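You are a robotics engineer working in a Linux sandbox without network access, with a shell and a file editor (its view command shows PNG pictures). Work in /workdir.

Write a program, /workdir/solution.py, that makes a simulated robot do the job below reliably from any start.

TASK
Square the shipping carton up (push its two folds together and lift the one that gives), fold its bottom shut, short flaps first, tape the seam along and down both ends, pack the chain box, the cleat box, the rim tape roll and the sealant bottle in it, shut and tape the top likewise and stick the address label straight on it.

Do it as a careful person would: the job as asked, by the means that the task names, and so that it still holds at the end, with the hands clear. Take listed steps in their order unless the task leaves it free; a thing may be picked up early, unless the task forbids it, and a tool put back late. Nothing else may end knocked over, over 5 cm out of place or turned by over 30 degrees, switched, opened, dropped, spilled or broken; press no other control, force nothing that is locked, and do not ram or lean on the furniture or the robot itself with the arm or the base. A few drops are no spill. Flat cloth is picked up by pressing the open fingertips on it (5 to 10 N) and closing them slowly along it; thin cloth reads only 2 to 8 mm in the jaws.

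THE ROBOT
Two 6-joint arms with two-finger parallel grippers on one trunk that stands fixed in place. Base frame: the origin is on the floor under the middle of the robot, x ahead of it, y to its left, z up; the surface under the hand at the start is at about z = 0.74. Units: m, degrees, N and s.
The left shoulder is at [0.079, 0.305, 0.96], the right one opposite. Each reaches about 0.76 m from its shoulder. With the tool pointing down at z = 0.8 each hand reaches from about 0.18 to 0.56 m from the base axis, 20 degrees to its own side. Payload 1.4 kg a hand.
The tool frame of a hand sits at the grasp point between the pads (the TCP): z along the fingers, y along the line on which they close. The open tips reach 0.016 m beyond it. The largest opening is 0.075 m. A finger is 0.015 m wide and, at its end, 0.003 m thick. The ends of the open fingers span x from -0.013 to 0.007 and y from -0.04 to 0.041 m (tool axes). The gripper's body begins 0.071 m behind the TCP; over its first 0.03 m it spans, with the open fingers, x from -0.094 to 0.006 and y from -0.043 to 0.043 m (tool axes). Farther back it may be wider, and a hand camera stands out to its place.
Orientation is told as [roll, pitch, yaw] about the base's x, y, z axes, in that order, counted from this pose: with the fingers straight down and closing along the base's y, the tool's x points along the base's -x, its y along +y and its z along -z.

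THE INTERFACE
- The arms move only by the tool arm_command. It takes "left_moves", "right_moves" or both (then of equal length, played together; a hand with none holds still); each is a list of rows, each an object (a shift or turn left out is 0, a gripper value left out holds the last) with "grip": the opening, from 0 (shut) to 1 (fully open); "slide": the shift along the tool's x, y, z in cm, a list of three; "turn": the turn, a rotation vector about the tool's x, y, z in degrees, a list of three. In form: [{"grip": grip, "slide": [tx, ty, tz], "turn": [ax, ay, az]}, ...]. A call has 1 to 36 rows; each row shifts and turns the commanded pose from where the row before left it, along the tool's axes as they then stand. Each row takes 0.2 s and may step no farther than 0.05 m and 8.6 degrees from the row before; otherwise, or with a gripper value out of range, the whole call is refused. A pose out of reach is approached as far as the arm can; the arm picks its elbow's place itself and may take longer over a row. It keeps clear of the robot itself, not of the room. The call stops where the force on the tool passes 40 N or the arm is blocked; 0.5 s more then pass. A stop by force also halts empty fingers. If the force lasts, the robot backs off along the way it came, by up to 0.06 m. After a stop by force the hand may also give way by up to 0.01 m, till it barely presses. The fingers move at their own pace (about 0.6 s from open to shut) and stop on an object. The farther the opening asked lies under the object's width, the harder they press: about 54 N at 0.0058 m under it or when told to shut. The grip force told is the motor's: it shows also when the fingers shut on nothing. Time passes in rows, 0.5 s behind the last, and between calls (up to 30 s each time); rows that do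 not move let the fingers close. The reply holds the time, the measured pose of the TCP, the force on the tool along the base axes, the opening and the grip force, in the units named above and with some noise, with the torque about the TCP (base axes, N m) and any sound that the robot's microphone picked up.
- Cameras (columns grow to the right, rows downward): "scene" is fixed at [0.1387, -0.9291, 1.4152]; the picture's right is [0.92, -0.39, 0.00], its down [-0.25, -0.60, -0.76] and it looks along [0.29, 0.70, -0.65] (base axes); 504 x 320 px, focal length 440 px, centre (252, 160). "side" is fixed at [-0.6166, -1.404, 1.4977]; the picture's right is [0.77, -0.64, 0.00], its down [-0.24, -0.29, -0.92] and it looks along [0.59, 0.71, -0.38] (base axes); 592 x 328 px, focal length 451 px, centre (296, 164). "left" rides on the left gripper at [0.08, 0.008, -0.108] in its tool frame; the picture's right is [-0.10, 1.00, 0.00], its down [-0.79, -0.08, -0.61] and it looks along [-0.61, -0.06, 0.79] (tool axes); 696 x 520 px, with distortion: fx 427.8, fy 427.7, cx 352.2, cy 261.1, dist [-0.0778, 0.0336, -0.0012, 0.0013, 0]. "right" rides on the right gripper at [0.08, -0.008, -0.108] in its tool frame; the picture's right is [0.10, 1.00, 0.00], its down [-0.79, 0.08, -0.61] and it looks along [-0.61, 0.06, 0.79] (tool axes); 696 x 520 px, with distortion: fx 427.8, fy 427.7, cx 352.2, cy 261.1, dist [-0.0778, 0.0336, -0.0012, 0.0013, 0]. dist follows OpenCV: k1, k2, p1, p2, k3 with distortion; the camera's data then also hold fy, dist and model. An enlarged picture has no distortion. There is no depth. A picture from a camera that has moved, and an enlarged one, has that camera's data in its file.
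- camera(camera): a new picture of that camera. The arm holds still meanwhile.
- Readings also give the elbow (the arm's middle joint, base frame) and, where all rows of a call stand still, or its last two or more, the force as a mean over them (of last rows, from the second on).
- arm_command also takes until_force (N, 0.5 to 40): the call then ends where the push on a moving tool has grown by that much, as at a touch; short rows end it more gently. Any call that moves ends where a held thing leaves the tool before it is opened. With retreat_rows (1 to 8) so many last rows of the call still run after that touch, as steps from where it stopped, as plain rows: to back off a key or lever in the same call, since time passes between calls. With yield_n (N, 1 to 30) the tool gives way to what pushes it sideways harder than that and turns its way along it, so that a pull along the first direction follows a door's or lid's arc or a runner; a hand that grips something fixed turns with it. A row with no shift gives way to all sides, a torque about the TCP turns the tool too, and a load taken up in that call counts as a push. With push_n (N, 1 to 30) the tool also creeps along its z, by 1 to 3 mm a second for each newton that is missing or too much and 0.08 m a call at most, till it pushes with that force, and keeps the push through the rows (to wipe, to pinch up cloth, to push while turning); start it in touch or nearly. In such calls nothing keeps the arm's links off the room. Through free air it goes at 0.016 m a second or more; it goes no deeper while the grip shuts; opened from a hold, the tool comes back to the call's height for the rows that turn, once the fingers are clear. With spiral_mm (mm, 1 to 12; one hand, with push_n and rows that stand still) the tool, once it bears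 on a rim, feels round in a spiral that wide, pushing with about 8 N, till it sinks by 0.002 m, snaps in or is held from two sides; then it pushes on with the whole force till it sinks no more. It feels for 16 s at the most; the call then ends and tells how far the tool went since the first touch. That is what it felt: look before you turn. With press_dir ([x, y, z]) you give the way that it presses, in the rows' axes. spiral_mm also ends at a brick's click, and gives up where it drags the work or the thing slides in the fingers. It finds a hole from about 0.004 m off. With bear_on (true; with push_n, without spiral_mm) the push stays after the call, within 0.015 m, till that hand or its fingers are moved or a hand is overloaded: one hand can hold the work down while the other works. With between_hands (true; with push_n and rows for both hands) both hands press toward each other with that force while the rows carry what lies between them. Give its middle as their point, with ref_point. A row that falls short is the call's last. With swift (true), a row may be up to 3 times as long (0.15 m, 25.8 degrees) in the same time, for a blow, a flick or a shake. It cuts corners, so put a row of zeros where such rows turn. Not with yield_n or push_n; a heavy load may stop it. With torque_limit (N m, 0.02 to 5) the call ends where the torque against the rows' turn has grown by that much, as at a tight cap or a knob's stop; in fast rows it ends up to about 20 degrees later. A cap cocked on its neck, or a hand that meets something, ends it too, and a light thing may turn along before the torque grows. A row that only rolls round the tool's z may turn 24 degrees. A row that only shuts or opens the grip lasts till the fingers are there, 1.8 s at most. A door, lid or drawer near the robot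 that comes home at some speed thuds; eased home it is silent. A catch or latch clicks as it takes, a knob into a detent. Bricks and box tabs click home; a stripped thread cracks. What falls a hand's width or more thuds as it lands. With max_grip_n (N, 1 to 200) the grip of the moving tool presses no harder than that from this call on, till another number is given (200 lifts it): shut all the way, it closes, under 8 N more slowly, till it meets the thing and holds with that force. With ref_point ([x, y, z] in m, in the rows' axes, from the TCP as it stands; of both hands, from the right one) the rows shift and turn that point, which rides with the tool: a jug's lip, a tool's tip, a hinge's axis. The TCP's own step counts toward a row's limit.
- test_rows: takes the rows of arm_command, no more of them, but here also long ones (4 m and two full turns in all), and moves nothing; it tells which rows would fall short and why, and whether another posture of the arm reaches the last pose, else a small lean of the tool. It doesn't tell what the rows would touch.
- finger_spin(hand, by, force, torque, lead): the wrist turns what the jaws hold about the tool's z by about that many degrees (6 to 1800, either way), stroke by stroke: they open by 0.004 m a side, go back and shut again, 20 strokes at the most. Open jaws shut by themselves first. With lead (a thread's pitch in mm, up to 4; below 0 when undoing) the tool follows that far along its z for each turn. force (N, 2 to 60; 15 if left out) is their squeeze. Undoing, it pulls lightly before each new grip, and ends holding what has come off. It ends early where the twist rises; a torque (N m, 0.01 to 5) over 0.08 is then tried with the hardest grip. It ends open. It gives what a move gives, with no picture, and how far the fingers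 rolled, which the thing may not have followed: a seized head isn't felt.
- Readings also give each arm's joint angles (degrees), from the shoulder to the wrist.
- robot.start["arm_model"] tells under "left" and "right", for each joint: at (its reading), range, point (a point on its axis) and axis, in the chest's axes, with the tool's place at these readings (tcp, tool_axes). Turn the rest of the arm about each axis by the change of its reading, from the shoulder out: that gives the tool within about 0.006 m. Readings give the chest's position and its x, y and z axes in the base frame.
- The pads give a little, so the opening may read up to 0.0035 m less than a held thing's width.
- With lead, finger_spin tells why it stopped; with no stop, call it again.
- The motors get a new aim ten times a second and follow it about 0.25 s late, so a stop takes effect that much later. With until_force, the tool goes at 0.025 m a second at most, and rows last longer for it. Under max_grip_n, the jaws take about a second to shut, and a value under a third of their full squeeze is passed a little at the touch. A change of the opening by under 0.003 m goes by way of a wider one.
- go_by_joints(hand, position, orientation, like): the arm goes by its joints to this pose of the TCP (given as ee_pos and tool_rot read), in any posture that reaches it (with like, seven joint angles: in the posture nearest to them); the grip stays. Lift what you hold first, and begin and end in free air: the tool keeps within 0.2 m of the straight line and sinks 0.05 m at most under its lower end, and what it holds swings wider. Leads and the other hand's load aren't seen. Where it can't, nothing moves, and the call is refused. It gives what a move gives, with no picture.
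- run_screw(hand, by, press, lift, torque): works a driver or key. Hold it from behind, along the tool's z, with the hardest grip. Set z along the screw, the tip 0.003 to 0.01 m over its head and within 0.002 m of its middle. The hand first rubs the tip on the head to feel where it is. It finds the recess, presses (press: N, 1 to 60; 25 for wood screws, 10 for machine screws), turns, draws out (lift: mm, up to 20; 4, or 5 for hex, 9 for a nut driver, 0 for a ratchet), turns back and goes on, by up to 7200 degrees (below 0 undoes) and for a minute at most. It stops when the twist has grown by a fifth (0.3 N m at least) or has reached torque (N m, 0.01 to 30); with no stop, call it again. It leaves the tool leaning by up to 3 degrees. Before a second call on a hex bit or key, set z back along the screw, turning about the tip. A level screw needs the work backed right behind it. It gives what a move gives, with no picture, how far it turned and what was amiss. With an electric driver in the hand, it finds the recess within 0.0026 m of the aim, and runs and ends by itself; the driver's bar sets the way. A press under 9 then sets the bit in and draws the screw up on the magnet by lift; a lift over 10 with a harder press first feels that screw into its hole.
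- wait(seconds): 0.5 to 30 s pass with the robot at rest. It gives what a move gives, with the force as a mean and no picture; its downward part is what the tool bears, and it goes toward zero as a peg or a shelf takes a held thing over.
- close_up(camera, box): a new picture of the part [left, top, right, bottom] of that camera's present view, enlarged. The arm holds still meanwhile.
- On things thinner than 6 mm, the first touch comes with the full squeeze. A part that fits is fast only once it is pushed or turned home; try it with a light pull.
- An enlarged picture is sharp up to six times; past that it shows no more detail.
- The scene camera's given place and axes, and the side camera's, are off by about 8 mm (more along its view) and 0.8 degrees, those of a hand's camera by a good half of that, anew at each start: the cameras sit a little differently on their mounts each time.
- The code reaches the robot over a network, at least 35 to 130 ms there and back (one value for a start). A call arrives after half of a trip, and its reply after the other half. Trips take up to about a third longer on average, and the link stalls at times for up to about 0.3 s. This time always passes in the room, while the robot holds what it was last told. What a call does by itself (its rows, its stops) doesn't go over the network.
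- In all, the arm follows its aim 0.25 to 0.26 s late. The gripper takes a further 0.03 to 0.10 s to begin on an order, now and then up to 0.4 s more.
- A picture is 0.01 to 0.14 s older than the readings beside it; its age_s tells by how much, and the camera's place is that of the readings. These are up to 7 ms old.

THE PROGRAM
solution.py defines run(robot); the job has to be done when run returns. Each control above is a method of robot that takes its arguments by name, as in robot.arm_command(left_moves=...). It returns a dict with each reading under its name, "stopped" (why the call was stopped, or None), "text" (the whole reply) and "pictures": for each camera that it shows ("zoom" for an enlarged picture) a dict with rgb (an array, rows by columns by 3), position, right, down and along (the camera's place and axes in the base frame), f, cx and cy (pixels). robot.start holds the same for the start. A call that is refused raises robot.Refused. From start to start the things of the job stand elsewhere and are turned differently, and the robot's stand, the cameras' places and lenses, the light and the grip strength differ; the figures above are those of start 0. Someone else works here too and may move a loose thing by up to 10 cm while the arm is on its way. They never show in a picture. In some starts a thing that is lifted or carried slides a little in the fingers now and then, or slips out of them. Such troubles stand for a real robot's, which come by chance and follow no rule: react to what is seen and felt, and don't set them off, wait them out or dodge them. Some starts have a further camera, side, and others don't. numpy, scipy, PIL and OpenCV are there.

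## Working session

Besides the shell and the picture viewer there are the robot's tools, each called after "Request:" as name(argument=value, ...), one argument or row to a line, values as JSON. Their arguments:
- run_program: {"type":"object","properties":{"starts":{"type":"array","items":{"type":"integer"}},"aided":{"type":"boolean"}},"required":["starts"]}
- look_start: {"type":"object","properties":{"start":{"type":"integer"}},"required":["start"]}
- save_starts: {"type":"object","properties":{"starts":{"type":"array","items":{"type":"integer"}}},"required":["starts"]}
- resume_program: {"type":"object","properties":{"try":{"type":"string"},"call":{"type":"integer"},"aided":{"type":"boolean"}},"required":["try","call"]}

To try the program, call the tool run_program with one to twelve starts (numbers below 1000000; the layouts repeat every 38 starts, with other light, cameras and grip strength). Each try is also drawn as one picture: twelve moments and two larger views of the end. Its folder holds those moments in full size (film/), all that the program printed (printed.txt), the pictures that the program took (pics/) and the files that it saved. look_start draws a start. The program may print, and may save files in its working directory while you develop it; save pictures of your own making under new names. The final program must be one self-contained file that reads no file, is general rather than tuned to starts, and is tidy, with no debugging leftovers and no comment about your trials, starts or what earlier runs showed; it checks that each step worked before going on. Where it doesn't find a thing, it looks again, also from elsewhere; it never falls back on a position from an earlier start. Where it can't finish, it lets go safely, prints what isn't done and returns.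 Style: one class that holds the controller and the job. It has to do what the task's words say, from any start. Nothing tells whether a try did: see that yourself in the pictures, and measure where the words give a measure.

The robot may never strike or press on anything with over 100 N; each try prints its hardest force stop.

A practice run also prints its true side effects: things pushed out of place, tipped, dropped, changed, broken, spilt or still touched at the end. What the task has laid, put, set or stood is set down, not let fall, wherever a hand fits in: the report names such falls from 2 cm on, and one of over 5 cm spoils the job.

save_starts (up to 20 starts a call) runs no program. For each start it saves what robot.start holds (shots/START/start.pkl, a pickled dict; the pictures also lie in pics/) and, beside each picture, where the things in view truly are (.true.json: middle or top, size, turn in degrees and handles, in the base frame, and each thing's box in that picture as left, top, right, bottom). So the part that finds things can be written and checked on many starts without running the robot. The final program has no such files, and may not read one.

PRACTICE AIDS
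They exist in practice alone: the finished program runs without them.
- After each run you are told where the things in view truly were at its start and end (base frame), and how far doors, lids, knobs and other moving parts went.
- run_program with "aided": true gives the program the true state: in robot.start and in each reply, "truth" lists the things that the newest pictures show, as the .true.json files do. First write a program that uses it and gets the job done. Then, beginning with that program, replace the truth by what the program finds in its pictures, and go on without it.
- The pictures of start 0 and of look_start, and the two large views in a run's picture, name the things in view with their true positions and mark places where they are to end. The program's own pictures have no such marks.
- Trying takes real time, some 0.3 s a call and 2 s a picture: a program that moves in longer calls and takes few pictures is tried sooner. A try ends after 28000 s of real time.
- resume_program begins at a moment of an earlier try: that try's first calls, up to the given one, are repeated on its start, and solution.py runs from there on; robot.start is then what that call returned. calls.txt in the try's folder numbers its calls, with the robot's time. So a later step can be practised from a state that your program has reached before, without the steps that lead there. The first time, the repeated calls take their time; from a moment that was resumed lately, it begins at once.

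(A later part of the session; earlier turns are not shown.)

Request:
run_program(
  starts=[114,118,126,128,129,130,137,147,148,149,150,151],
  aided=true,
)

```text
start 114: the program ran to its end; ended at 2144 s after 975 calls; force stops 0; side effects: none; picture: runs/079_start114/film.png
truly, at the start (base frame, m): shipping carton middle [0.452, -0.319, 0.742], turned -104.0 degrees; chain box middle [0.338, 0.082, 0.754], turned 1.0 degrees; shipping carton inside top [0.406, -0.308, 0.818], turned -104.0 degrees; cleat box middle [0.307, -0.014, 0.753], turned 8.0 degrees; rim tape roll middle [0.496, -0.105, 0.753], turned -106.0 degrees; sealant bottle middle [0.311, -0.169, 0.777], turned 27.0 degrees; address label middle [0.527, 0.068, 0.815], turned -111.0 degrees; shipping carton left bottom flap middle [0.374, -0.269, 0.748], turned to 0.0 degrees (shut 90.0, open 0.0); shipping carton front bottom flap middle [0.363, -0.297, 0.742], turned to 0.0 degrees (shut 90.0, open 0.0); shipping carton left wall middle [0.459, -0.29, 0.748], turned to 2.0 degrees (shut 90.0, open 0.0); shipping carton back bottom flap middle [0.328, -0.443, 0.751], turned to 0.0 degrees (shut 90.0, open 0.0); shipping carton right bottom flap middle [0.324, -0.473, 0.744], turned to -0.0 degrees (shut 90.0, open 0.0); shipping carton back wall middle [0.416, -0.465, 0.751], turned to 178.0 degrees (shut 90.0, open 0.0); pad pin middle [0.415, 0.248, 0.766], turned 14.0 degrees; shipping carton left top flap middle [0.544, -0.31, 0.748], turned to 0.0 degrees (shut 90.0, open 0.0); label feeder middle [0.551, 0.059, 0.777], turned -111.0 degrees
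truly, at the end (base frame, m): shipping carton middle [0.46, -0.104, 0.795], turned -45.0 degrees; chain box middle [0.448, -0.183, 0.761], turned 139.0 degrees; shipping carton inside top [0.406, -0.158, 0.748], turned -45.0 degrees; cleat box middle [0.376, -0.11, 0.76], turned 121.0 degrees; rim tape roll middle [0.419, -0.156, 0.788], turned 103.0 degrees; sealant bottle middle [0.38, -0.201, 0.78], turned 174.0 degrees; address label middle [0.435, -0.14, 0.85], turned -135.0 degrees
truly, parts that move: shipping carton left bottom flap turns from 90 (shut) to 0 (open) degrees: 0 at the start, 0 to 154.3 on the way, 89.7 at the end; shipping carton front bottom flap turns from 90 (shut) to 0 (open) degrees: 0 at the start, 0 to 90.4 on the way, 90 at the end; shipping carton left wall turns from 90 (shut) to 0 (open) degrees: 2 at the start, 2 to 135 on the way, 87.6 at the end; shipping carton back bottom flap turns from 90 (shut) to 0 (open) degrees: 0 at the start, -28.4 to 90.4 on the way, 90 at the end; shipping carton right bottom flap turns from 90 (shut) to 0 (open) degrees: -0 at the start, -0 to 153.9 on the way, 89.7 at the end; shipping carton back wall turns from 90 (shut) to 0 (open) degrees: 178 at the start, 45 to 178 on the way, 92.4 at the end; shipping carton left top flap turns from 90 (shut) to 0 (open) degrees: 0 at the start, 0 to 154.1 on the way, 93 at the end; shipping carton front top flap turns from 90 (shut) to 0 (open) degrees: 0 at the start, -23.3 to 90.4 on the way, 90.4 at the end

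start 118: the program ran to its end; ended at 1846 s after 879 calls; force stops 0; side effects: none; picture: runs/079_start118/film.png
truly, at the start (base frame, m): shipping carton middle [0.466, -0.256, 0.742], turned -96.0 degrees; chain box middle [0.427, 0.093, 0.754], turned -120.0 degrees; shipping carton inside top [0.419, -0.251, 0.818], turned -96.0 degrees; cleat box middle [0.46, -0.063, 0.753], turned -124.0 degrees; rim tape roll middle [0.303, 0.089, 0.753], turned 104.0 degrees; sealant bottle middle [0.296, -0.052, 0.777], turned 23.0 degrees; address label middle [0.558, -0.011, 0.815], turned -94.0 degrees; shipping carton left bottom flap middle [0.382, -0.217, 0.748], turned to 0.0 degrees (shut 90.0, open 0.0); shipping carton front bottom flap middle [0.375, -0.246, 0.742], turned to 0.0 degrees (shut 90.0, open 0.0); shipping carton back bottom flap middle [0.36, -0.395, 0.751], turned to 0.0 degrees (shut 90.0, open 0.0); shipping carton left wall middle [0.469, -0.226, 0.748], turned to 2.0 degrees (shut 90.0, open 0.0); pad pin middle [0.415, 0.248, 0.766], turned 14.0 degrees; pad board middle [0.45, 0.515, 0.752], turned -90.0 degrees; shipping carton right bottom flap middle [0.36, -0.426, 0.744], turned to -0.0 degrees (shut 90.0, open 0.0); shipping carton back wall middle [0.45, -0.405, 0.751], turned to 178.0 degrees (shut 90.0, open 0.0); transport wedge middle [0.485, 0.244, 0.779], turned -90.0 degrees
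truly, at the end (base frame, m): shipping carton middle [0.455, -0.095, 0.795], turned -44.0 degrees; chain box middle [0.448, -0.167, 0.761], turned 140.0 degrees; shipping carton inside top [0.401, -0.15, 0.748], turned -44.0 degrees; cleat box middle [0.375, -0.097, 0.76], turned 121.0 degrees; rim tape roll middle [0.414, -0.142, 0.788], turned -74.0 degrees; sealant bottle middle [0.377, -0.194, 0.78], turned 157.0 degrees; address label middle [0.436, -0.128, 0.85], turned -133.0 degrees
truly, parts that move: shipping carton left bottom flap turns from 90 (shut) to 0 (open) degrees: 0 at the start, 0 to 153.9 on the way, 89.7 at the end; shipping carton front bottom flap turns from 90 (shut) to 0 (open) degrees: 0 at the start, 0 to 90.4 on the way, 90 at the end; shipping carton back bottom flap turns from 90 (shut) to 0 (open) degrees: 0 at the start, -23.8 to 90.5 on the way, 90 at the end; shipping carton left wall turns from 90 (shut) to 0 (open) degrees: 2 at the start, 2 to 135 on the way, 87.5 at the end; shipping carton right bottom flap turns from 90 (shut) to 0 (open) degrees: -0 at the start, -0 to 153.3 on the way, 89.7 at the end; shipping carton back wall turns from 90 (shut) to 0 (open) degrees: 178 at the start, 45 to 178 on the way, 92.5 at the end; shipping carton right wall turns from 90 (shut) to 0 (open) degrees: 2 at the start, 2 to 135 on the way, 87.5 at the end; shipping carton left top flap turns from 90 (shut) to 0 (open) degrees: 0 at the start, 0 to 155.6 on the way, 93.5 at the end

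start 126: the program ran to its end; ended at 1859 s after 789 calls; force stops 1, the hardest at 40 N; side effects: none; picture: runs/079_start126/film.png
truly, at the start (base frame, m): shipping carton middle [0.417, -0.301, 0.742], turned -84.0 degrees; chain box middle [0.334, 0.182, 0.754], turned 92.0 degrees; shipping carton inside top [0.37, -0.306, 0.818], turned -84.0 degrees; cleat box middle [0.397, -0.022, 0.753], turned 18.0 degrees; rim tape roll middle [0.539, -0.018, 0.753], turned 39.0 degrees; sealant bottle middle [0.406, -0.135, 0.777], turned -2.0 degrees; address label middle [0.478, 0.15, 0.815], turned -118.0 degrees; shipping carton left bottom flap middle [0.326, -0.281, 0.748], turned to 0.0 degrees (shut 90.0, open 0.0); shipping carton front bottom flap middle [0.326, -0.311, 0.742], turned to 0.0 degrees (shut 90.0, open 0.0); shipping carton left wall middle [0.413, -0.271, 0.748], turned to 2.0 degrees (shut 90.0, open 0.0); pad pin middle [0.415, 0.298, 0.766], turned 14.0 degrees; shipping carton back bottom flap middle [0.342, -0.46, 0.751], turned to 0.0 degrees (shut 90.0, open 0.0); transport wedge middle [0.485, 0.294, 0.779], turned -90.0 degrees; shipping carton left top flap middle [0.5, -0.262, 0.748], turned to 0.0 degrees (shut 90.0, open 0.0); shipping carton back wall middle [0.433, -0.45, 0.751], turned to 178.0 degrees (shut 90.0, open 0.0); pin board middle [0.45, 0.295, 0.754], turned -90.0 degrees
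truly, at the end (base frame, m): shipping carton middle [0.453, -0.099, 0.795], turned -47.0 degrees; chain box middle [0.409, 0.091, 0.754], turned -30.0 degrees; shipping carton inside top [0.397, -0.151, 0.748], turned -47.0 degrees; cleat box middle [0.28, 0.042, 0.753], turned 30.0 degrees; rim tape roll middle [0.559, 0.004, 0.753], turned 39.0 degrees; sealant bottle middle [0.279, 0.164, 0.777], turned 29.0 degrees; address label middle [0.478, 0.15, 0.815], turned -118.0 degrees
truly, parts that move: shipping carton left bottom flap turns from 90 (shut) to 0 (open) degrees: 0 at the start, 0 to 153 on the way, 89.9 at the end; shipping carton front bottom flap turns from 90 (shut) to 0 (open) degrees: 0 at the start, 0 to 90.4 on the way, 90.2 at the end; shipping carton left wall turns from 90 (shut) to 0 (open) degrees: 2 at the start, 2 to 135 on the way, 87.5 at the end; shipping carton back bottom flap turns from 90 (shut) to 0 (open) degrees: 0 at the start, -22 to 90.4 on the way, 90.2 at the end; shipping carton left top flap turns from 90 (shut) to 0 (open) degrees: 0 at the start, 0 to 0 on the way, 0 at the end; shipping carton back wall turns from 90 (shut) to 0 (open) degrees: 178 at the start, 45 to 178 on the way, 92.5 at the end; shipping carton front top flap turns from 90 (shut) to 0 (open) degrees: 0 at the start, -22.3 to 9.7 on the way, 1.2 at the end; shipping carton right bottom flap turns from 90 (shut) to 0 (open) degrees: -0 at the start, -0 to 154.3 on the way, 90.3 at the end

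start 128: the program ran to its end; ended at 1940 s after 917 calls; force stops 0; side effects: cleat box was let fall 2 cm into its place; picture: runs/079_start128/film.png
truly, at the start (base frame, m): shipping carton middle [0.422, -0.195, 0.742], turned -70.0 degrees; chain box middle [0.448, 0.051, 0.754], turned -98.0 degrees; shipping carton inside top [0.378, -0.212, 0.818], turned -70.0 degrees; cleat box middle [0.359, 0.183, 0.753], turned -81.0 degrees; rim tape roll middle [0.598, -0.068, 0.753], turned -75.0 degrees; sealant bottle middle [0.352, -0.029, 0.777], turned 166.0 degrees; address label middle [0.595, 0.157, 0.815], turned -88.0 degrees; shipping carton left bottom flap middle [0.33, -0.198, 0.748], turned to 0.0 degrees (shut 90.0, open 0.0); shipping carton front bottom flap middle [0.337, -0.227, 0.742], turned to 0.0 degrees (shut 90.0, open 0.0); shipping carton left wall middle [0.412, -0.167, 0.748], turned to 2.0 degrees (shut 90.0, open 0.0); pad pin middle [0.465, 0.349, 0.766], turned 14.0 degrees; shipping carton left top flap middle [0.494, -0.136, 0.748], turned to 0.0 degrees (shut 90.0, open 0.0); shipping carton front top flap middle [0.508, -0.163, 0.742], turned to 0.0 degrees (shut 90.0, open 0.0); shipping carton back bottom flap middle [0.389, -0.368, 0.751], turned to 0.0 degrees (shut 90.0, open 0.0); transport wedge middle [0.535, 0.344, 0.779], turned -90.0 degrees; pin board middle [0.5, 0.345, 0.754], turned -90.0 degrees
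truly, at the end (base frame, m): shipping carton middle [0.457, -0.103, 0.795], turned -44.0 degrees; chain box middle [0.446, -0.179, 0.761], turned 139.0 degrees; shipping carton inside top [0.404, -0.158, 0.748], turned -44.0 degrees; cleat box middle [0.375, -0.107, 0.76], turned -59.0 degrees; rim tape roll middle [0.416, -0.154, 0.788], turned 23.0 degrees; sealant bottle middle [0.379, -0.202, 0.78], turned 100.0 degrees; address label middle [0.434, -0.136, 0.85], turned -134.0 degrees
truly, parts that move: shipping carton left bottom flap turns from 90 (shut) to 0 (open) degrees: 0 at the start, 0 to 154.2 on the way, 89.7 at the end; shipping carton front bottom flap turns from 90 (shut) to 0 (open) degrees: 0 at the start, -1.5 to 90.4 on the way, 90 at the end; shipping carton left wall turns from 90 (shut) to 0 (open) degrees: 2 at the start, 2 to 135 on the way, 87.5 at the end; shipping carton left top flap turns from 90 (shut) to 0 (open) degrees: 0 at the start, 0 to 154.5 on the way, 93.3 at the end; shipping carton front top flap turns from 90 (shut) to 0 (open) degrees: 0 at the start, -23.7 to 90.4 on the way, 90.3 at the end; shipping carton back bottom flap turns from 90 (shut) to 0 (open) degrees: 0 at the start, -23 to 90.4 on the way, 90 at the end; shipping carton back wall turns from 90 (shut) to 0 (open) degrees: 178 at the start, 45 to 178 on the way, 92.5 at the end; shipping carton right bottom flap turns from 90 (shut) to 0 (open) degrees: -0 at the start, -0 to 153.2 on the way, 89.7 at the end

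start 129: the program ran to its end; ended at 2152 s after 1047 calls; force stops 1, the hardest at 40 N; side effects: rim tape roll was let fall 2 cm into its place; picture: runs/079_start129/film.png
truly, at the start (base frame, m): shipping carton middle [0.473, -0.178, 0.742], turned -61.0 degrees; chain box middle [0.462, 0.095, 0.754], turned 161.0 degrees; shipping carton inside top [0.432, -0.201, 0.818], turned -61.0 degrees; cleat box middle [0.535, 0.202, 0.753], turned 124.0 degrees; rim tape roll middle [0.592, 0.025, 0.753], turned -159.0 degrees; sealant bottle middle [0.426, 0.014, 0.777], turned -99.0 degrees; address label middle [0.69, 0.113, 0.815], turned -87.0 degrees; shipping carton left bottom flap middle [0.382, -0.195, 0.748], turned to 0.0 degrees (shut 90.0, open 0.0); shipping carton front bottom flap middle [0.394, -0.223, 0.742], turned to 0.0 degrees (shut 90.0, open 0.0); shipping carton left wall middle [0.459, -0.152, 0.748], turned to 2.0 degrees (shut 90.0, open 0.0); pad pin middle [0.515, 0.348, 0.766], turned 14.0 degrees; shipping carton back bottom flap middle [0.467, -0.354, 0.751], turned to 0.0 degrees (shut 90.0, open 0.0); shipping carton right bottom flap middle [0.485, -0.378, 0.744], turned to -0.0 degrees (shut 90.0, open 0.0); pin board middle [0.55, 0.345, 0.754], turned -90.0 degrees; transport wedge middle [0.585, 0.344, 0.779], turned -90.0 degrees; shipping carton back wall middle [0.546, -0.309, 0.751], turned to 178.0 degrees (shut 90.0, open 0.0)
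truly, at the end (base frame, m): shipping carton middle [0.459, -0.1, 0.795], turned -47.0 degrees; chain box middle [0.448, -0.174, 0.761], turned 136.0 degrees; shipping carton inside top [0.403, -0.153, 0.748], turned -47.0 degrees; cleat box middle [0.379, -0.101, 0.76], turned 117.0 degrees; rim tape roll middle [0.415, -0.152, 0.788], turned -66.0 degrees; sealant bottle middle [0.383, -0.193, 0.78], turned -52.0 degrees; address label middle [0.376, 0.096, 0.74], turned -9.0 degrees
truly, parts that move: shipping carton left bottom flap turns from 90 (shut) to 0 (open) degrees: 0 at the start, 0 to 155 on the way, 89.7 at the end; shipping carton front bottom flap turns from 90 (shut) to 0 (open) degrees: 0 at the start, -2.8 to 90.4 on the way, 90 at the end; shipping carton left wall turns from 90 (shut) to 0 (open) degrees: 2 at the start, 2 to 135 on the way, 87.4 at the end; shipping carton back bottom flap turns from 90 (shut) to 0 (open) degrees: 0 at the start, -24.2 to 90.4 on the way, 90 at the end; shipping carton right bottom flap turns from 90 (shut) to 0 (open) degrees: -0 at the start, -0 to 152.7 on the way, 89.7 at the end; shipping carton back wall turns from 90 (shut) to 0 (open) degrees: 178 at the start, 45 to 178 on the way, 92.6 at the end; shipping carton left top flap turns from 90 (shut) to 0 (open) degrees: 0 at the start, 0 to 154.7 on the way, 93.5 at the end; shipping carton front top flap turns from 90 (shut) to 0 (open) degrees: 0 at the start, -21.1 to 90.4 on the way, 90.3 at the end

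start 130: the program ran to its end; ended at 2142 s after 1011 calls; force stops 0; side effects: none; picture: runs/079_start130/film.png
truly, at the start (base frame, m): shipping carton middle [0.483, -0.189, 0.742], turned -74.0 degrees; chain box middle [0.406, 0.199, 0.754], turned 168.0 degrees; shipping carton inside top [0.438, -0.202, 0.818], turned -74.0 degrees; cleat box middle [0.417, -0.002, 0.753], turned 84.0 degrees; rim tape roll middle [0.339, -0.06, 0.753], turned 107.0 degrees; sealant bottle middle [0.502, -0.018, 0.777], turned -53.0 degrees; address label middle [0.639, 0.088, 0.815], turned -62.0 degrees; shipping carton left bottom flap middle [0.391, -0.184, 0.748], turned to 0.0 degrees (shut 90.0, open 0.0); shipping carton front bottom flap middle [0.395, -0.214, 0.742], turned to 0.0 degrees (shut 90.0, open 0.0); shipping carton left wall middle [0.475, -0.16, 0.748], turned to 2.0 degrees (shut 90.0, open 0.0); shipping carton back bottom flap middle [0.435, -0.358, 0.751], turned to 0.0 degrees (shut 90.0, open 0.0); shipping carton back wall middle [0.523, -0.334, 0.751], turned to 178.0 degrees (shut 90.0, open 0.0); shipping carton left top flap middle [0.559, -0.137, 0.748], turned to 0.0 degrees (shut 90.0, open 0.0); shipping carton front top flap middle [0.571, -0.165, 0.742], turned to 0.0 degrees (shut 90.0, open 0.0); pad pin middle [0.465, 0.348, 0.766], turned 14.0 degrees; shipping carton back top flap middle [0.611, -0.309, 0.751], turned to 0.0 degrees (shut 90.0, open 0.0)
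truly, at the end (base frame, m): shipping carton middle [0.456, -0.097, 0.795], turned -46.0 degrees; chain box middle [0.443, -0.171, 0.761], turned 138.0 degrees; shipping carton inside top [0.401, -0.15, 0.748], turned -46.0 degrees; cleat box middle [0.373, -0.102, 0.76], turned -62.0 degrees; rim tape roll middle [0.418, -0.148, 0.788], turned 48.0 degrees; sealant bottle middle [0.374, -0.193, 0.78], turned 131.0 degrees; address label middle [0.432, -0.133, 0.85], turned -135.0 degrees
truly, parts that move: shipping carton left bottom flap turns from 90 (shut) to 0 (open) degrees: 0 at the start, 0 to 155 on the way, 89.7 at the end; shipping carton front bottom flap turns from 90 (shut) to 0 (open) degrees: 0 at the start, 0 to 90.4 on the way, 90 at the end; shipping carton left wall turns from 90 (shut) to 0 (open) degrees: 2 at the start, 2 to 135 on the way, 87.5 at the end; shipping carton back bottom flap turns from 90 (shut) to 0 (open) degrees: 0 at the start, -19.7 to 90.4 on the way, 90 at the end; shipping carton back wall turns from 90 (shut) to 0 (open) degrees: 178 at the start, 45 to 178 on the way, 92.5 at the end; shipping carton left top flap turns from 90 (shut) to 0 (open) degrees: 0 at the start, 0 to 154.8 on the way, 93.5 at the end; shipping carton front top flap turns from 90 (shut) to 0 (open) degrees: 0 at the start, -22.5 to 90.4 on the way, 90.4 at the end; shipping carton back top flap turns from 90 (shut) to 0 (open) degrees: 0 at the start, 0 to 90.4 on the way, 90 at the end

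start 137: the program ran to its end; ended at 1884 s after 880 calls; force stops 0; side effects: cleat box was let fall 2 cm into its place; picture: runs/079_start137/film.png
truly, at the start (base frame, m): shipping carton middle [0.465, -0.115, 0.742], turned -90.0 degrees; chain box middle [0.407, 0.277, 0.754], turned 17.0 degrees; shipping carton inside top [0.418, -0.115, 0.818], turned -90.0 degrees; cleat box middle [0.291, 0.105, 0.753], turned 88.0 degrees; rim tape roll middle [0.548, 0.022, 0.753], turned -80.0 degrees; sealant bottle middle [0.297, -0.045, 0.777], turned -79.0 degrees; address label middle [0.54, 0.16, 0.815], turned -90.0 degrees; pad pin middle [0.415, 0.399, 0.766], turned 14.0 degrees; shipping carton front bottom flap middle [0.374, -0.115, 0.742], turned to 0.0 degrees (shut 90.0, open 0.0); shipping carton left bottom flap middle [0.378, -0.085, 0.748], turned to 0.0 degrees (shut 90.0, open 0.0); shipping carton back bottom flap middle [0.374, -0.265, 0.751], turned to 0.0 degrees (shut 90.0, open 0.0); transport wedge middle [0.485, 0.394, 0.779], turned -90.0 degrees; pin board middle [0.45, 0.395, 0.754], turned -90.0 degrees; shipping carton left wall middle [0.465, -0.085, 0.748], turned to 2.0 degrees (shut 90.0, open 0.0); shipping carton back wall middle [0.465, -0.265, 0.751], turned to 178.0 degrees (shut 90.0, open 0.0); shipping carton right wall middle [0.465, -0.295, 0.744], turned to 2.0 degrees (shut 90.0, open 0.0)
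truly, at the end (base frame, m): shipping carton middle [0.463, -0.099, 0.795], turned -46.0 degrees; chain box middle [0.45, -0.177, 0.761], turned -43.0 degrees; shipping carton inside top [0.408, -0.153, 0.748], turned -46.0 degrees; cleat box middle [0.381, -0.105, 0.76], turned -60.0 degrees; rim tape roll middle [0.422, -0.151, 0.788], turned 115.0 degrees; sealant bottle middle [0.382, -0.195, 0.78], turned -130.0 degrees; address label middle [0.443, -0.136, 0.85], turned -135.0 degrees
truly, parts that move: shipping carton front bottom flap turns from 90 (shut) to 0 (open) degrees: 0 at the start, -2.6 to 90.4 on the way, 90 at the end; shipping carton left bottom flap turns from 90 (shut) to 0 (open) degrees: 0 at the start, 0 to 154.5 on the way, 89.7 at the end; shipping carton back bottom flap turns from 90 (shut) to 0 (open) degrees: 0 at the start, -21.8 to 90.4 on the way, 90 at the end; shipping carton left wall turns from 90 (shut) to 0 (open) degrees: 2 at the start, 2 to 102.8 on the way, 87.4 at the end; shipping carton back wall turns from 90 (shut) to 0 (open) degrees: 178 at the start, 45 to 178 on the way, 92.6 at the end; shipping carton right wall turns from 90 (shut) to 0 (open) degrees: 2 at the start, 2 to 135 on the way, 87.4 at the end; shipping carton left top flap turns from 90 (shut) to 0 (open) degrees: 0 at the start, 0 to 154.6 on the way, 93.4 at the end; shipping carton front top flap turns from 90 (shut) to 0 (open) degrees: 0 at the start, -23 to 90.4 on the way, 90.4 at the end

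start 147: the program ran to its end; ended at 1829 s after 860 calls; force stops 0; side effects: cleat box was let fall 2 cm into its place; rim tape roll was let fall 2 cm into its place; picture: runs/079_start147/film.png
truly, at the start (base frame, m): shipping carton middle [0.46, -0.219, 0.742], turned -101.0 degrees; chain box middle [0.329, 0.187, 0.754], turned -167.0 degrees; shipping carton inside top [0.414, -0.209, 0.818], turned -101.0 degrees; cleat box middle [0.503, -0.006, 0.753], turned 101.0 degrees; rim tape roll middle [0.404, 0.017, 0.753], turned -159.0 degrees; sealant bottle middle [0.587, 0.003, 0.777], turned -75.0 degrees; address label middle [0.473, 0.157, 0.815], turned -101.0 degrees; shipping carton front bottom flap middle [0.37, -0.2, 0.742], turned to 0.0 degrees (shut 90.0, open 0.0); shipping carton left bottom flap middle [0.38, -0.172, 0.748], turned to 0.0 degrees (shut 90.0, open 0.0); shipping carton back bottom flap middle [0.34, -0.347, 0.751], turned to 0.0 degrees (shut 90.0, open 0.0); pad pin middle [0.415, 0.348, 0.766], turned 14.0 degrees; shipping carton left wall middle [0.466, -0.189, 0.748], turned to 2.0 degrees (shut 90.0, open 0.0); shipping carton back wall middle [0.43, -0.365, 0.751], turned to 178.0 degrees (shut 90.0, open 0.0); shipping carton right bottom flap middle [0.338, -0.378, 0.744], turned to -0.0 degrees (shut 90.0, open 0.0); shipping carton right wall middle [0.424, -0.395, 0.744], turned to 2.0 degrees (shut 90.0, open 0.0); transport wedge middle [0.485, 0.344, 0.779], turned -90.0 degrees
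truly, at the end (base frame, m): shipping carton middle [0.459, -0.104, 0.795], turned -45.0 degrees; chain box middle [0.448, -0.179, 0.761], turned 139.0 degrees; shipping carton inside top [0.405, -0.159, 0.748], turned -45.0 degrees; cleat box middle [0.377, -0.108, 0.76], turned -61.0 degrees; rim tape roll middle [0.418, -0.155, 0.788], turned 85.0 degrees; sealant bottle middle [0.382, -0.202, 0.78], turned 111.0 degrees; address label middle [0.434, -0.136, 0.85], turned -135.0 degrees
truly, parts that move: shipping carton front bottom flap turns from 90 (shut) to 0 (open) degrees: 0 at the start, 0 to 90.4 on the way, 90 at the end; shipping carton left bottom flap turns from 90 (shut) to 0 (open) degrees: 0 at the start, 0 to 151.4 on the way, 89.7 at the end; shipping carton back bottom flap turns from 90 (shut) to 0 (open) degrees: 0 at the start, -22.4 to 90.4 on the way, 90 at the end; shipping carton left wall turns from 90 (shut) to 0 (open) degrees: 2 at the start, 2 to 135 on the way, 87.7 at the end; shipping carton back wall turns from 90 (shut) to 0 (open) degrees: 178 at the start, 45 to 178 on the way, 92.3 at the end; shipping carton right bottom flap turns from 90 (shut) to 0 (open) degrees: -0 at the start, -0 to 153.9 on the way, 89.7 at the end; shipping carton right wall turns from 90 (shut) to 0 (open) degrees: 2 at the start, 2 to 135 on the way, 87.7 at the end; shipping carton left top flap turns from 90 (shut) to 0 (open) degrees: 0 at the start, 0 to 154.5 on the way, 93.2 at the end

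start 148: the program ran to its end; ended at 1831 s after 824 calls; force stops 0; side effects: cleat box was let fall 2 cm into its place; picture: runs/079_start148/film.png
truly, at the start (base frame, m): shipping carton middle [0.34, -0.13, 0.742], turned -82.0 degrees; chain box middle [0.273, 0.263, 0.754], turned -114.0 degrees; shipping carton inside top [0.293, -0.137, 0.818], turned -82.0 degrees; cleat box middle [0.408, 0.284, 0.753], turned -133.0 degrees; rim tape roll middle [0.233, 0.083, 0.753], turned -99.0 degrees; sealant bottle middle [0.322, 0.047, 0.777], turned 120.0 degrees; address label middle [0.501, 0.145, 0.815], turned -87.0 degrees; pad pin middle [0.365, 0.398, 0.766], turned 14.0 degrees; transport wedge middle [0.435, 0.394, 0.779], turned -90.0 degrees; pin board middle [0.4, 0.395, 0.754], turned -90.0 degrees; shipping carton left bottom flap middle [0.249, -0.113, 0.748], turned to 0.0 degrees (shut 90.0, open 0.0); shipping carton front bottom flap middle [0.25, -0.144, 0.742], turned to 0.0 degrees (shut 90.0, open 0.0); shipping carton left wall middle [0.336, -0.101, 0.748], turned to 2.0 degrees (shut 90.0, open 0.0); shipping carton back bottom flap middle [0.272, -0.292, 0.751], turned to 0.0 degrees (shut 90.0, open 0.0); shipping carton left top flap middle [0.422, -0.088, 0.748], turned to 0.0 degrees (shut 90.0, open 0.0); pad board middle [0.4, 0.665, 0.752], turned -90.0 degrees
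truly, at the end (base frame, m): shipping carton middle [0.465, -0.097, 0.795], turned -46.0 degrees; chain box middle [0.453, -0.171, 0.761], turned -44.0 degrees; shipping carton inside top [0.41, -0.151, 0.748], turned -46.0 degrees; cleat box middle [0.381, -0.098, 0.76], turned 120.0 degrees; rim tape roll middle [0.426, -0.149, 0.788], turned 83.0 degrees; sealant bottle middle [0.386, -0.193, 0.78], turned 10.0 degrees; address label middle [0.436, -0.133, 0.85], turned -136.0 degrees; pad pin middle [0.365, 0.398, 0.766], turned 14.0 degrees; pad board middle [0.4, 0.665, 0.752], turned -90.0 degrees; red tape gun middle [0.413, -0.529, 0.769], turned 9.0 degrees
truly, parts that move: shipping carton left bottom flap turns from 90 (shut) to 0 (open) degrees: 0 at the start, 0 to 153.8 on the way, 89.7 at the end; shipping carton front bottom flap turns from 90 (shut) to 0 (open) degrees: 0 at the start, -4.3 to 90.4 on the way, 90 at the end; shipping carton left wall turns from 90 (shut) to 0 (open) degrees: 2 at the start, 2 to 135 on the way, 87.4 at the end; shipping carton back bottom flap turns from 90 (shut) to 0 (open) degrees: 0 at the start, -21.4 to 90.4 on the way, 90 at the end; shipping carton left top flap turns from 90 (shut) to 0 (open) degrees: 0 at the start, 0 to 155.1 on the way, 93.7 at the end; shipping carton back wall turns from 90 (shut) to 0 (open) degrees: 178 at the start, 45 to 178 on the way, 92.6 at the end; shipping carton front top flap turns from 90 (shut) to 0 (open) degrees: 0 at the start, -22 to 90.4 on the way, 90.4 at the end; shipping carton back top flap turns from 90 (shut) to 0 (open) degrees: 0 at the start, 0 to 90.4 on the way, 89.8 at the end

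start 149: the program ran to its end; ended at 2081 s after 1014 calls; force stops 0; side effects: none; picture: runs/079_start149/film.png
truly, at the start (base frame, m): shipping carton middle [0.495, -0.159, 0.742], turned -96.0 degrees; chain box middle [0.391, 0.101, 0.754], turned -171.0 degrees; shipping carton inside top [0.448, -0.155, 0.818], turned -96.0 degrees; cleat box middle [0.336, -0.031, 0.753], turned 114.0 degrees; rim tape roll middle [0.512, 0.138, 0.753], turned 169.0 degrees; sealant bottle middle [0.419, 0.01, 0.777], turned -126.0 degrees; address label middle [0.632, 0.059, 0.815], turned -79.0 degrees; shipping carton back bottom flap middle [0.389, -0.299, 0.751], turned to 0.0 degrees (shut 90.0, open 0.0); shipping carton front bottom flap middle [0.404, -0.15, 0.742], turned to 0.0 degrees (shut 90.0, open 0.0); shipping carton right bottom flap middle [0.39, -0.33, 0.744], turned to -0.0 degrees (shut 90.0, open 0.0); shipping carton left bottom flap middle [0.411, -0.121, 0.748], turned to 0.0 degrees (shut 90.0, open 0.0); shipping carton back wall middle [0.48, -0.309, 0.751], turned to 178.0 degrees (shut 90.0, open 0.0); shipping carton right wall middle [0.477, -0.339, 0.744], turned to 2.0 degrees (shut 90.0, open 0.0); shipping carton left wall middle [0.498, -0.13, 0.748], turned to 2.0 degrees (shut 90.0, open 0.0); pad board middle [0.5, 0.565, 0.752], turned -90.0 degrees; pin board middle [0.5, 0.295, 0.754], turned -90.0 degrees
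truly, at the end (base frame, m): shipping carton middle [0.465, -0.098, 0.795], turned -45.0 degrees; chain box middle [0.457, -0.176, 0.761], turned -44.0 degrees; shipping carton inside top [0.411, -0.152, 0.748], turned -45.0 degrees; cleat box middle [0.384, -0.101, 0.76], turned 119.0 degrees; rim tape roll middle [0.425, -0.152, 0.788], turned 66.0 degrees; sealant bottle middle [0.385, -0.195, 0.78], turned -21.0 degrees; address label middle [0.441, -0.129, 0.85], turned -136.0 degrees
truly, parts that move: shipping carton back bottom flap turns from 90 (shut) to 0 (open) degrees: 0 at the start, -21.9 to 90.4 on the way, 90 at the end; shipping carton front bottom flap turns from 90 (shut) to 0 (open) degrees: 0 at the start, -2.4 to 90.4 on the way, 90 at the end; shipping carton right bottom flap turns from 90 (shut) to 0 (open) degrees: -0 at the start, -0 to 154.4 on the way, 89.7 at the end; shipping carton left bottom flap turns from 90 (shut) to 0 (open) degrees: 0 at the start, 0 to 153.6 on the way, 89.7 at the end; shipping carton back wall turns from 90 (shut) to 0 (open) degrees: 178 at the start, 45 to 178 on the way, 92.3 at the end; shipping carton right wall turns from 90 (shut) to 0 (open) degrees: 2 at the start, 2 to 135 on the way, 87.7 at the end; shipping carton left wall turns from 90 (shut) to 0 (open) degrees: 2 at the start, 2 to 135 on the way, 87.7 at the end; shipping carton back top flap turns from 90 (shut) to 0 (open) degrees: 0 at the start, -3.4 to 90.4 on the way, 89.8 at the end

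start 150: the program ran to its end; ended at 2029 s after 927 calls; force stops 0; side effects: none; picture: runs/079_start150/film.png
truly, at the start (base frame, m): shipping carton middle [0.522, -0.125, 0.742], turned -87.0 degrees; chain box middle [0.368, 0.184, 0.754], turned -144.0 degrees; shipping carton inside top [0.475, -0.127, 0.818], turned -87.0 degrees; cleat box middle [0.484, 0.143, 0.753], turned 64.0 degrees; rim tape roll middle [0.338, 0.025, 0.753], turned -63.0 degrees; sealant bottle middle [0.397, 0.342, 0.777], turned 136.0 degrees; address label middle [0.59, 0.21, 0.815], turned -90.0 degrees; shipping carton left bottom flap middle [0.433, -0.099, 0.748], turned to 0.0 degrees (shut 90.0, open 0.0); shipping carton front bottom flap middle [0.431, -0.129, 0.742], turned to 0.0 degrees (shut 90.0, open 0.0); shipping carton back bottom flap middle [0.437, -0.279, 0.751], turned to 0.0 degrees (shut 90.0, open 0.0); shipping carton left wall middle [0.521, -0.095, 0.748], turned to 2.0 degrees (shut 90.0, open 0.0); shipping carton right bottom flap middle [0.443, -0.308, 0.744], turned to -0.0 degrees (shut 90.0, open 0.0); shipping carton back wall middle [0.529, -0.275, 0.751], turned to 178.0 degrees (shut 90.0, open 0.0); shipping carton right wall middle [0.53, -0.305, 0.744], turned to 2.0 degrees (shut 90.0, open 0.0); label feeder middle [0.616, 0.21, 0.777], turned -90.0 degrees; shipping carton left top flap middle [0.608, -0.091, 0.748], turned to 0.0 degrees (shut 90.0, open 0.0)
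truly, at the end (base frame, m): shipping carton middle [0.461, -0.103, 0.795], turned -46.0 degrees; chain box middle [0.45, -0.18, 0.761], turned 137.0 degrees; shipping carton inside top [0.406, -0.156, 0.748], turned -46.0 degrees; cleat box middle [0.378, -0.105, 0.76], turned 120.0 degrees; rim tape roll middle [0.418, -0.154, 0.788], turned -142.0 degrees; sealant bottle middle [0.38, -0.201, 0.78], turned -50.0 degrees; address label middle [0.439, -0.135, 0.85], turned -136.0 degrees
truly, parts that move: shipping carton left bottom flap turns from 90 (shut) to 0 (open) degrees: 0 at the start, 0 to 154.6 on the way, 89.7 at the end; shipping carton front bottom flap turns from 90 (shut) to 0 (open) degrees: 0 at the start, -3.1 to 90.4 on the way, 90 at the end; shipping carton back bottom flap turns from 90 (shut) to 0 (open) degrees: 0 at the start, -21.9 to 90.4 on the way, 90 at the end; shipping carton left wall turns from 90 (shut) to 0 (open) degrees: 2 at the start, 2 to 97 on the way, 87.4 at the end; shipping carton right bottom flap turns from 90 (shut) to 0 (open) degrees: -0 at the start, -0 to 153.3 on the way, 89.7 at the end; shipping carton back wall turns from 90 (shut) to 0 (open) degrees: 178 at the start, 45 to 178 on the way, 92.6 at the end; shipping carton right wall turns from 90 (shut) to 0 (open) degrees: 2 at the start, 2 to 135 on the way, 87.4 at the end; shipping carton left top flap turns from 90 (shut) to 0 (open) degrees: 0 at the start, 0 to 154.7 on the way, 93.5 at the end

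start 151: the program ran to its end; ended at 2059 s after 960 calls; force stops 1, the hardest at 40 N; side effects: pk label is still touched; picture: runs/079_start151/film.png
truly, at the start (base frame, m): shipping carton middle [0.515, -0.165, 0.742], turned -90.0 degrees; chain box middle [0.539, 0.225, 0.754], turned -13.0 degrees; shipping carton inside top [0.468, -0.165, 0.818], turned -90.0 degrees; cleat box middle [0.376, 0.013, 0.753], turned -174.0 degrees; rim tape roll middle [0.598, -0.029, 0.753], turned -8.0 degrees; sealant bottle middle [0.329, 0.147, 0.777], turned -115.0 degrees; address label middle [0.59, 0.11, 0.815], turned -90.0 degrees; shipping carton left bottom flap middle [0.428, -0.135, 0.748], turned to 0.0 degrees (shut 90.0, open 0.0); shipping carton front bottom flap middle [0.424, -0.165, 0.742], turned to 0.0 degrees (shut 90.0, open 0.0); shipping carton back bottom flap middle [0.424, -0.315, 0.751], turned to 0.0 degrees (shut 90.0, open 0.0); pad pin middle [0.465, 0.348, 0.766], turned 14.0 degrees; shipping carton left wall middle [0.515, -0.135, 0.748], turned to 2.0 degrees (shut 90.0, open 0.0); shipping carton right bottom flap middle [0.428, -0.345, 0.744], turned to -0.0 degrees (shut 90.0, open 0.0); transport wedge middle [0.535, 0.344, 0.779], turned -90.0 degrees; label feeder middle [0.616, 0.11, 0.777], turned -90.0 degrees; pin board middle [0.5, 0.345, 0.754], turned -90.0 degrees
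truly, at the end (base frame, m): shipping carton middle [0.461, -0.102, 0.795], turned -43.0 degrees; chain box middle [0.458, -0.178, 0.761], turned 138.0 degrees; shipping carton inside top [0.408, -0.157, 0.748], turned -43.0 degrees; cleat box middle [0.378, -0.106, 0.76], turned 122.0 degrees; rim tape roll middle [0.424, -0.154, 0.788], turned -169.0 degrees; sealant bottle middle [0.387, -0.201, 0.78], turned 0.0 degrees; address label middle [0.013, 0.556, 0.934], turned -87.0 degrees
truly, parts that move: shipping carton left bottom flap turns from 90 (shut) to 0 (open) degrees: 0 at the start, 0 to 154.4 on the way, 89.7 at the end; shipping carton front bottom flap turns from 90 (shut) to 0 (open) degrees: 0 at the start, -1.5 to 90.4 on the way, 90 at the end; shipping carton back bottom flap turns from 90 (shut) to 0 (open) degrees: 0 at the start, -21.7 to 90.4 on the way, 90 at the end; shipping carton left wall turns from 90 (shut) to 0 (open) degrees: 2 at the start, 2 to 135 on the way, 87.5 at the end; shipping carton right bottom flap turns from 90 (shut) to 0 (open) degrees: -0 at the start, -0 to 154 on the way, 89.7 at the end; shipping carton back wall turns from 90 (shut) to 0 (open) degrees: 178 at the start, 45 to 178 on the way, 92.5 at the end; shipping carton right wall turns from 90 (shut) to 0 (open) degrees: 2 at the start, 2 to 135 on the way, 87.5 at the end; shipping carton left top flap turns from 90 (shut) to 0 (open) degrees: 0 at the start, 0 to 154.6 on the way, 93.4 at the end
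```

```bash
cd /workdir; for s in 114 118 126 128 129 130 137 147 148 149 150 151; do echo "-- $s"; grep -h 'Trying\|Error\|LET_GO\|Not done\|gave\|STOP\|  tape' runs/079_start$s/log.txt | cut -c1-170; done
```

```text
-- 114
   tape ############...#
Trying to pack the sealant bottle: the arms stopped: stopped in row 10 (right hand): the held thing left the tool; the commanded pose is now the measured one
   tape ############..##
-- 118
   tape ############...#
Trying to pack the sealant bottle: the arms stopped: stopped in row 5 (left hand): the held thing left the tool; the commanded pose is now the measured one
   tape #############...
-- 126
Trying to look over the table: the address label is not to be found
Trying to tape the bottom: the tape does not follow round the corner
   tape ############..##
Trying to pack the chain box: the chain box is not where it was
   STOP t: 1706.2 | left_ee_pos: [0.0582, 0.5499, 1.0001] | left_tool_rot: [2.8, 4.9, 90.6] | left_wrist_force: [-0.7, -0.6, 0.4] | left_mean force: [0.08, -0.42, -0.19] 
Trying to pack the chain box: the arms stopped: stopped in row 1 (right hand): the force on the tool passed its limit at 40 N (the readings are from after the stop); the 
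Trying to pack the chain box: the chain box is not in the jaws as it should be
Trying to pack the chain box: the chain box is not in the jaws as it should be
gave up
-- 128
   tape ################
Trying to pack the chain box: the chain box is not where it was
   tape ##############..
-- 129
Trying to square the carton up: the chain box is not in the jaws as it should be
   tape ############..##
Trying to pack the chain box: the arms stopped: stopped in row 6 (right hand): the held thing left the tool; the commanded pose is now the measured one
   tape ############..##
   STOP t: 1954.7 | left_ee_pos: [0.6304, 0.1019, 0.8564] | left_tool_rot: [-61.5, 1.5, 91.2] | left_wrist_force: [1.1, 0.9, 0.0] | left_mean force: [-3.17, 0.46, 1.76] |
Trying to stick the label on: the arms stopped: stopped in row 1 (left hand): the force on the tool passed its limit at 40 N (the readings are from after the stop); the c
Trying to stick the label on: the address label is not to be found
Trying to stick the label on: the address label is not to be found
-- 130
   tape ################
Trying to pack the chain box: the arms stopped: stopped in row 2 (left hand): the held thing left the tool; the commanded pose is now the measured one
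Trying to pack the cleat box: the arms stopped: stopped in row 1 (left hand): the held thing left the tool; the commanded pose is now the measured one
Trying to pack the sealant bottle: the arms stopped: stopped in row 1 (right hand): the held thing left the tool; the commanded pose is now the measured one
   tape ################
-- 137
   tape ############..##
Trying to pack the sealant bottle: the arms stopped: stopped in row 1 (right hand): the held thing left the tool; the commanded pose is now the measured one
   tape ############..##
-- 147
   tape ############..##
   tape ############....
-- 148
   tape ############..##
   tape ############.###
-- 149
   tape ##############..
Trying to pack the cleat box: the arms stopped: stopped in row 15 (left hand): the held thing left the tool; the commanded pose is now the measured one
Trying to pack the cleat box: the arms stopped: stopped in row 5 (right hand): the held thing left the tool; the commanded pose is now the measured one
Trying to tape the top: the arms stopped: the jaws are empty
   tape ################
-- 150
   tape ############..##
Trying to pack the sealant bottle: the arms stopped: stopped in row 11 (right hand): the held thing left the tool; the commanded pose is now the measured one
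   tape ############..##
-- 151
   tape ############..#.
   tape ##############..
   STOP t: 1803.1 | left_ee_pos: [0.5353, 0.1064, 0.8505] | left_tool_rot: [-60.8, 5.9, 91.0] | left_wrist_force: [0.6, 0.6, 0.4] | left_mean force: [-5.63, 1.27, 4.49] |
Trying to stick the label on: the arms stopped: stopped in row 1 (left hand): the force on the tool passed its limit at 40 N (the readings are from after the stop); the c
Trying to stick the label on: the address label is not to be found
Trying to stick the label on: the address label is not to be found
Trying to stick the label on: the address label is not to be found
gave up
```

```bash
cd /workdir && for s in 129 151; do echo "-- $s"; sed -n '/^== 15/,$p' runs/079_start$s/trace.txt | cut -c1-900 | head -40; done
```

```text
-- 129
== 15 stick the label on [call 940, t 1922, real 1577, cpu 98]
   [947] found carton 4v 0.87/466 u0.4 [404 -157 742] 133 [-3 1 92 92 86 83] err [-2 0 0] 0.5
   [952] found address label 3v 0.96/192 u0.5 [688 114 813] -87  err [-2 2 -2] 0.2
   [954] stick_label:1811 |l [607 109 821] e[1 0 3] a0 F[1 0 0] w30
   [955] glance address label 1v 0.97/76 u0.7 [686 114 813] -87  err [-4 2 -2] 0.1
   [955] glance address label 1v 0.97/75 u0.7 [685 114 813] -87  err [-4 2 -2] 0.0
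   [955] glance address label 1v 0.97/76 u0.7 [686 114 813] -87  err [-4 2 -2] 0.0
   [956] stick_label:1814 |l [630 111 814] e[1 1 1] a0 F[0 0 0] w30
   [957] stick_label:1818 |l [645 112 815] e[2 1 1] a0 F[-1 0 0] w30
   STOP t: 1954.7 | left_ee_pos: [0.6304, 0.1019, 0.8564] | left_tool_rot: [-61.5, 1.5, 91.2] | left_wrist_force: [1.1, 0.9, 0.0] | left_mean force: [-3.17, 0.46, 1.76] | left_ft_torque: [0.02, -0.02, -0.04] | left_grip_width: 0.0 | left_grasp_force: 53.6 | left_joint angles: [20.1, 44.8, 0.0, 103.2, -27.9, 108.0, 101.8] | left_elbow: [0.2528, 0.229, 1.1471] | right_ee_pos: [0.0649, -0.5634, 0.9962] | right_tool_rot: [1.4, 2.7, -92.8] | right_wrist_force: [0.1, 0.4, 0.3] | right_mean force: [0.02, -0.64, -0.6] | right_ft_torque: [0.0, 0.01, -0.02] | right_grip_width: 0.0749 | right_grasp_force: 0.0 | right_joint angles: [-90.3, 10.2, 0.0, 90.3, 82.1, 88.5, 2.5] | right_elbow: [0.06, -0.3671, 1.2201] | left joints allow a turn about the tool's z of: [220.0, -10.0] | chest position: [0.0001, -0.0001, 0.96] | chest axes: [[1.0, 0.0, -0.0001], [0.0, 1.0, 0.0], [0.0001, 0.0, 1.0]] | stops so 
   !! TROUBLE ['label:1852', 'stick_label:1819', 'grip:572', 'act:533']
   [959] at |l [651 111 827] e[0 0 0] a0 F[0 0 0] |r [52 -578 979] e[0 0 0] a0 F[-1 0 1] w75
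        fB=90 lB=90 fT=90 lT=94 rT=92 lW=87 ([459, -100, 795], -47.0, 90)
Trying to stick the label on: the arms stopped: stopped in row 1 (left hand): the force on the tool passed its limit at 40 N (the readings are from after the stop); the commanded pose is now the measured one
   [960] let_go:1880 |l [651 109 827] e[-1 -2 0] a0 F[1 0 0] |r [54 -579 979] e[3 -1 0] a1 F[0 0 0] w75
   [961] back_off:1875 |l [614 109 841] e[-3 0 -8] a2 F[-1 1 1]
   [962] back_off:1875 |l [613 108 883] e[-4 -1 -16] a3 F[-3 1 3]
   resync left None
   resync right None
   [971] MISSED loose label 3v 0.44/77 u0.6 [400 -93 847] 224  err [349 -672 -82] -45.3 tilt 89
   [973] MISSED loose label 4v 0.19/52 u2.8 [613 -248 848] 241  err [562 -827 -81] -28.0 tilt 89
   [973] MISSED loose label 2v 0.27/49 u1.8 [629 -258 848] 239  err [578 -836 -81] -30.2 tilt 89
   [977] MISSED loose label 7v 0.38/128 u1.0 [712 -213 847] 228  err [661 -792 -82] -41.3 tilt 89
   [979] MISSED loose label 8v 0.36/127 u1.0 [712 -214 847] 228  err [662 -792 -82] -41.3 tilt 89
   [979] MISSED loose label 4v 0.21/138 u1.4 [694 -68 848] 256  err [644 -646 -81] -13.2 tilt 89
   [986] found carton 4v 0.85/634 u0.3 [405 -158 742] 134 [-2 -1 92 92 87 84] err [0 0 0] 0.7
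   [992] MISSED address label 3v 0.24/187 u2.1 [710 116 813] -87  err [335 22 73] -77.9
   [994] MISSED address label 4v 0.28/71 u2.3 [777 -64 813] -119  err [401 -158 73] 69.9
   [994] MISSED address label 2v 0.41/49 u2.4 [775 -63 813] -119  err [400 -157 73] 69.9
   [998] MISSED address label 7v 0.25/394 u1.7 [711 115 813] -87  err [335 21 73] -78.2
   [1000] MISSED address label 8v 0.28/141 u1.5 [779 -66 813] -116  err [403 -160 73] 72.9
   [1000] MISSED address label 4v 0.29/92 u1.9 [775 -62 813] -119  err [400 -157 73] 70.0
   !! TROUBLE ['label:1852', 'stick_label:1805', 'look_for:988']
   [1000] at |l [516 317 1008] e[0 1 1] a0 F[0 0 0] w74 |r [50 -578 978] e[0 2 -2] a0 F[0 0 2] w75
         ([459, -100, 795], -47.0, 90)
Trying to stick the label on: the address label is not to be found
   [1001] let_go:1880 |l [516 317 1008] e[0 0 1] a0 F[0 0 0] w74 |r [50 -577 975] e[0 1 -2] a0 F[0 0 1] w75
   [1006] MISSED loose label 3v 0.44/71 u1.5 [399 -92 848] 224  err [23 -186 108] 52.9
   [1008] MISSED loose label 4v 0.46/81 u1.4 [678 -244 847] 179  err [302 -338 107] 7.8
   [1008] MISSED loose label 2v 0.46/81 u1.4 [678 -244 847] 179  err [302 -338 107] 7.8
-- 151
== 15 stick the label on [call 823, t 1773, real 1389, cpu 85]
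   [829] found carton 4v 0.88/430 u0.5 [400 -159 742] 136 [-3 0 92 92 89 86] err [-1 1 0] -0.7
   [834] found address label 3v 0.99/226 u0.4 [582 110 813] -90  err [2 0 -2] -0.1
   [836] stick_label:1811 |l [503 111 818] e[3 1 0] a0 F[-4 1 2] w30
   [837] glance address label 1v 0.99/74 u0.7 [581 111 813] -90  err [2 1 -2] -0.2
   [837] glance address label 1v 0.99/74 u0.7 [581 111 813] -90  err [1 1 -2] -0.2
   [837] glance address label 1v 1.00/74 u0.7 [581 111 813] -90  err [2 1 -2] -0.3
   [838] stick_label:1814 |l [524 112 812] e[0 1 -1] a0 F[-1 0 0] w30
   [839] stick_label:1818 |l [539 112 812] e[0 1 -1] a0 F[0 0 0] w30
   STOP t: 1803.1 | left_ee_pos: [0.5353, 0.1064, 0.8505] | left_tool_rot: [-60.8, 5.9, 91.0] | left_wrist_force: [0.6, 0.6, 0.4] | left_mean force: [-5.63, 1.27, 4.49] | left_ft_torque: [0.0, -0.05, -0.05] | left_grip_width: 0.0 | left_grasp_force: 51.3 | left_joint angles: [23.6, 33.3, 0.0, 129.2, -41.7, 108.6, 107.5] | left_elbow: [0.2111, 0.2341, 1.1812] | right_ee_pos: [0.0495, -0.5957, 0.9963] | right_tool_rot: [1.2, -2.5, -90.8] | right_wrist_force: [0.2, 0.3, -1.0] | right_mean force: [-0.23, -0.23, 0.2] | right_ft_torque: [-0.01, 0.01, -0.02] | right_grip_width: 0.0748 | right_grasp_force: 0.1 | right_joint angles: [-92.5, 12.7, 0.0, 86.3, 78.5, 88.8, -1.6] | right_elbow: [0.0571, -0.3779, 1.2178] | left joints allow a turn about the tool's z of: [230.0, -10.0] | chest position: [-0.0002, -0.0, 0.96] | chest axes: [[1.0, 0.0, 0.0], [0.0, 1.0, 0.0], [0.0, 0.0, 1.0]] | stops so fa
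   !! TROUBLE ['label:1852', 'stick_label:1819', 'grip:572', 'act:533']
   [841] at |l [544 111 827] e[0 0 0] a0 F[0 0 0] |r [49 -581 977] e[0 0 0] a0 F[1 0 1] w75
        fB=90 lB=90 fT=90 lT=93 lW=88 ([461, -102, 795], -43.0, 90)
Trying to stick the label on: the arms stopped: stopped in row 1 (left hand): the force on the tool passed its limit at 40 N (the readings are from after the stop); the commanded pose is now the measured one
   [842] let_go:1880 |l [544 111 827] e[0 0 0] a0 F[-1 0 1] |r [48 -581 976] e[-1 0 -1] a0 F[0 0 1] w75
   [843] back_off:1875 |l [510 111 843] e[1 0 -5] a1 F[-6 2 4]
   [844] back_off:1875 |l [507 113 888] e[-2 2 -10] a2 F[-4 2 4]
   resync left None
   resync right None
   [853] MISSED loose label 3v 0.05/59 u18.3 [326 -30 848] 208  err [280 -595 -83] -61.9 tilt 89
   [855] MISSED loose label 4v 0.26/73 u2.9 [593 -271 847] 270  err [547 -836 -84] 0.1 tilt 89
   [855] MISSED loose label 2v 0.26/73 u2.9 [593 -271 847] 270  err [547 -836 -84] 0.1 tilt 89
   [859] MISSED loose label 7v 0.29/93 u2.0 [669 -134 847] 227  err [624 -699 -84] -42.7 tilt 89
   [861] MISSED loose label 8v 0.00/108 u20.0 [425 -132 847] 226  err [379 -697 -84] -43.7 tilt 89
   [861] MISSED loose label 4v 0.33/48 u2.4 [686 -397 847] 254  err [640 -962 -84] -15.8 tilt 89
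   [868] found carton 4v 0.88/512 u0.3 [400 -160 741] 137 [-3 -1 92 92 89 87] err [-1 1 -1] -0.4
   [873] MISSED address label 3v 0.08/243 u1.9 [583 113 813] -76  err [68 -63 -72] 9.5 tilt 87
   [875] MISSED address label 4v 0.43/37 u2.5 [806 292 813] -97  err [298 26 -131] -43.8 tilt 93
   [875] MISSED address label 2v 0.43/37 u2.5 [806 292 813] -97  err [298 26 -131] -43.8 tilt 93
   [879] MISSED address label 7v 0.31/48 u2.6 [808 292 813] -97  err [310 224 -211] 27.2 tilt 101
   [881] MISSED address label 8v 0.19/176 u1.6 [703 -65 813] -124  err [349 -230 -83] 79.0 tilt 92
   [881] MISSED address label 4v 0.37/46 u1.9 [806 292 813] -97  err [452 127 -83] -73.7 tilt 92
   !! TROUBLE ['label:1852', 'stick_label:1805', 'look_for:988']
   [881] at |l [357 137 953] e[1 0 0] a0 F[0 0 0] w75 |r [52 -580 980] e[2 0 0] a0 F[0 0 0] w75
        lB=90 bT=90 fT=90 lT=93 lW=88 ([461, -102, 795], -43.0, 90)
Trying to stick the label on: the address label is not to be found
   [882] let_go:1880 |l [357 136 953] e[0 -1 0] a0 F[0 0 0] w75 |r [52 -580 980] e[1 0 0] a0 F[0 0 0] w75
   [883] back_off:1875 |l [334 143 983] e[-1 0 -2] a0 F[-1 0 1] w75
   [884] back_off:1875 |l [334 144 1036] e[-1 1 1] a0 F[0 0 -1] w75
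   [890] MISSED loose label 3v 0.34/38 u3.6 [345 -30 848] 270  err [336 -587 -85] 0.7 tilt 89
```

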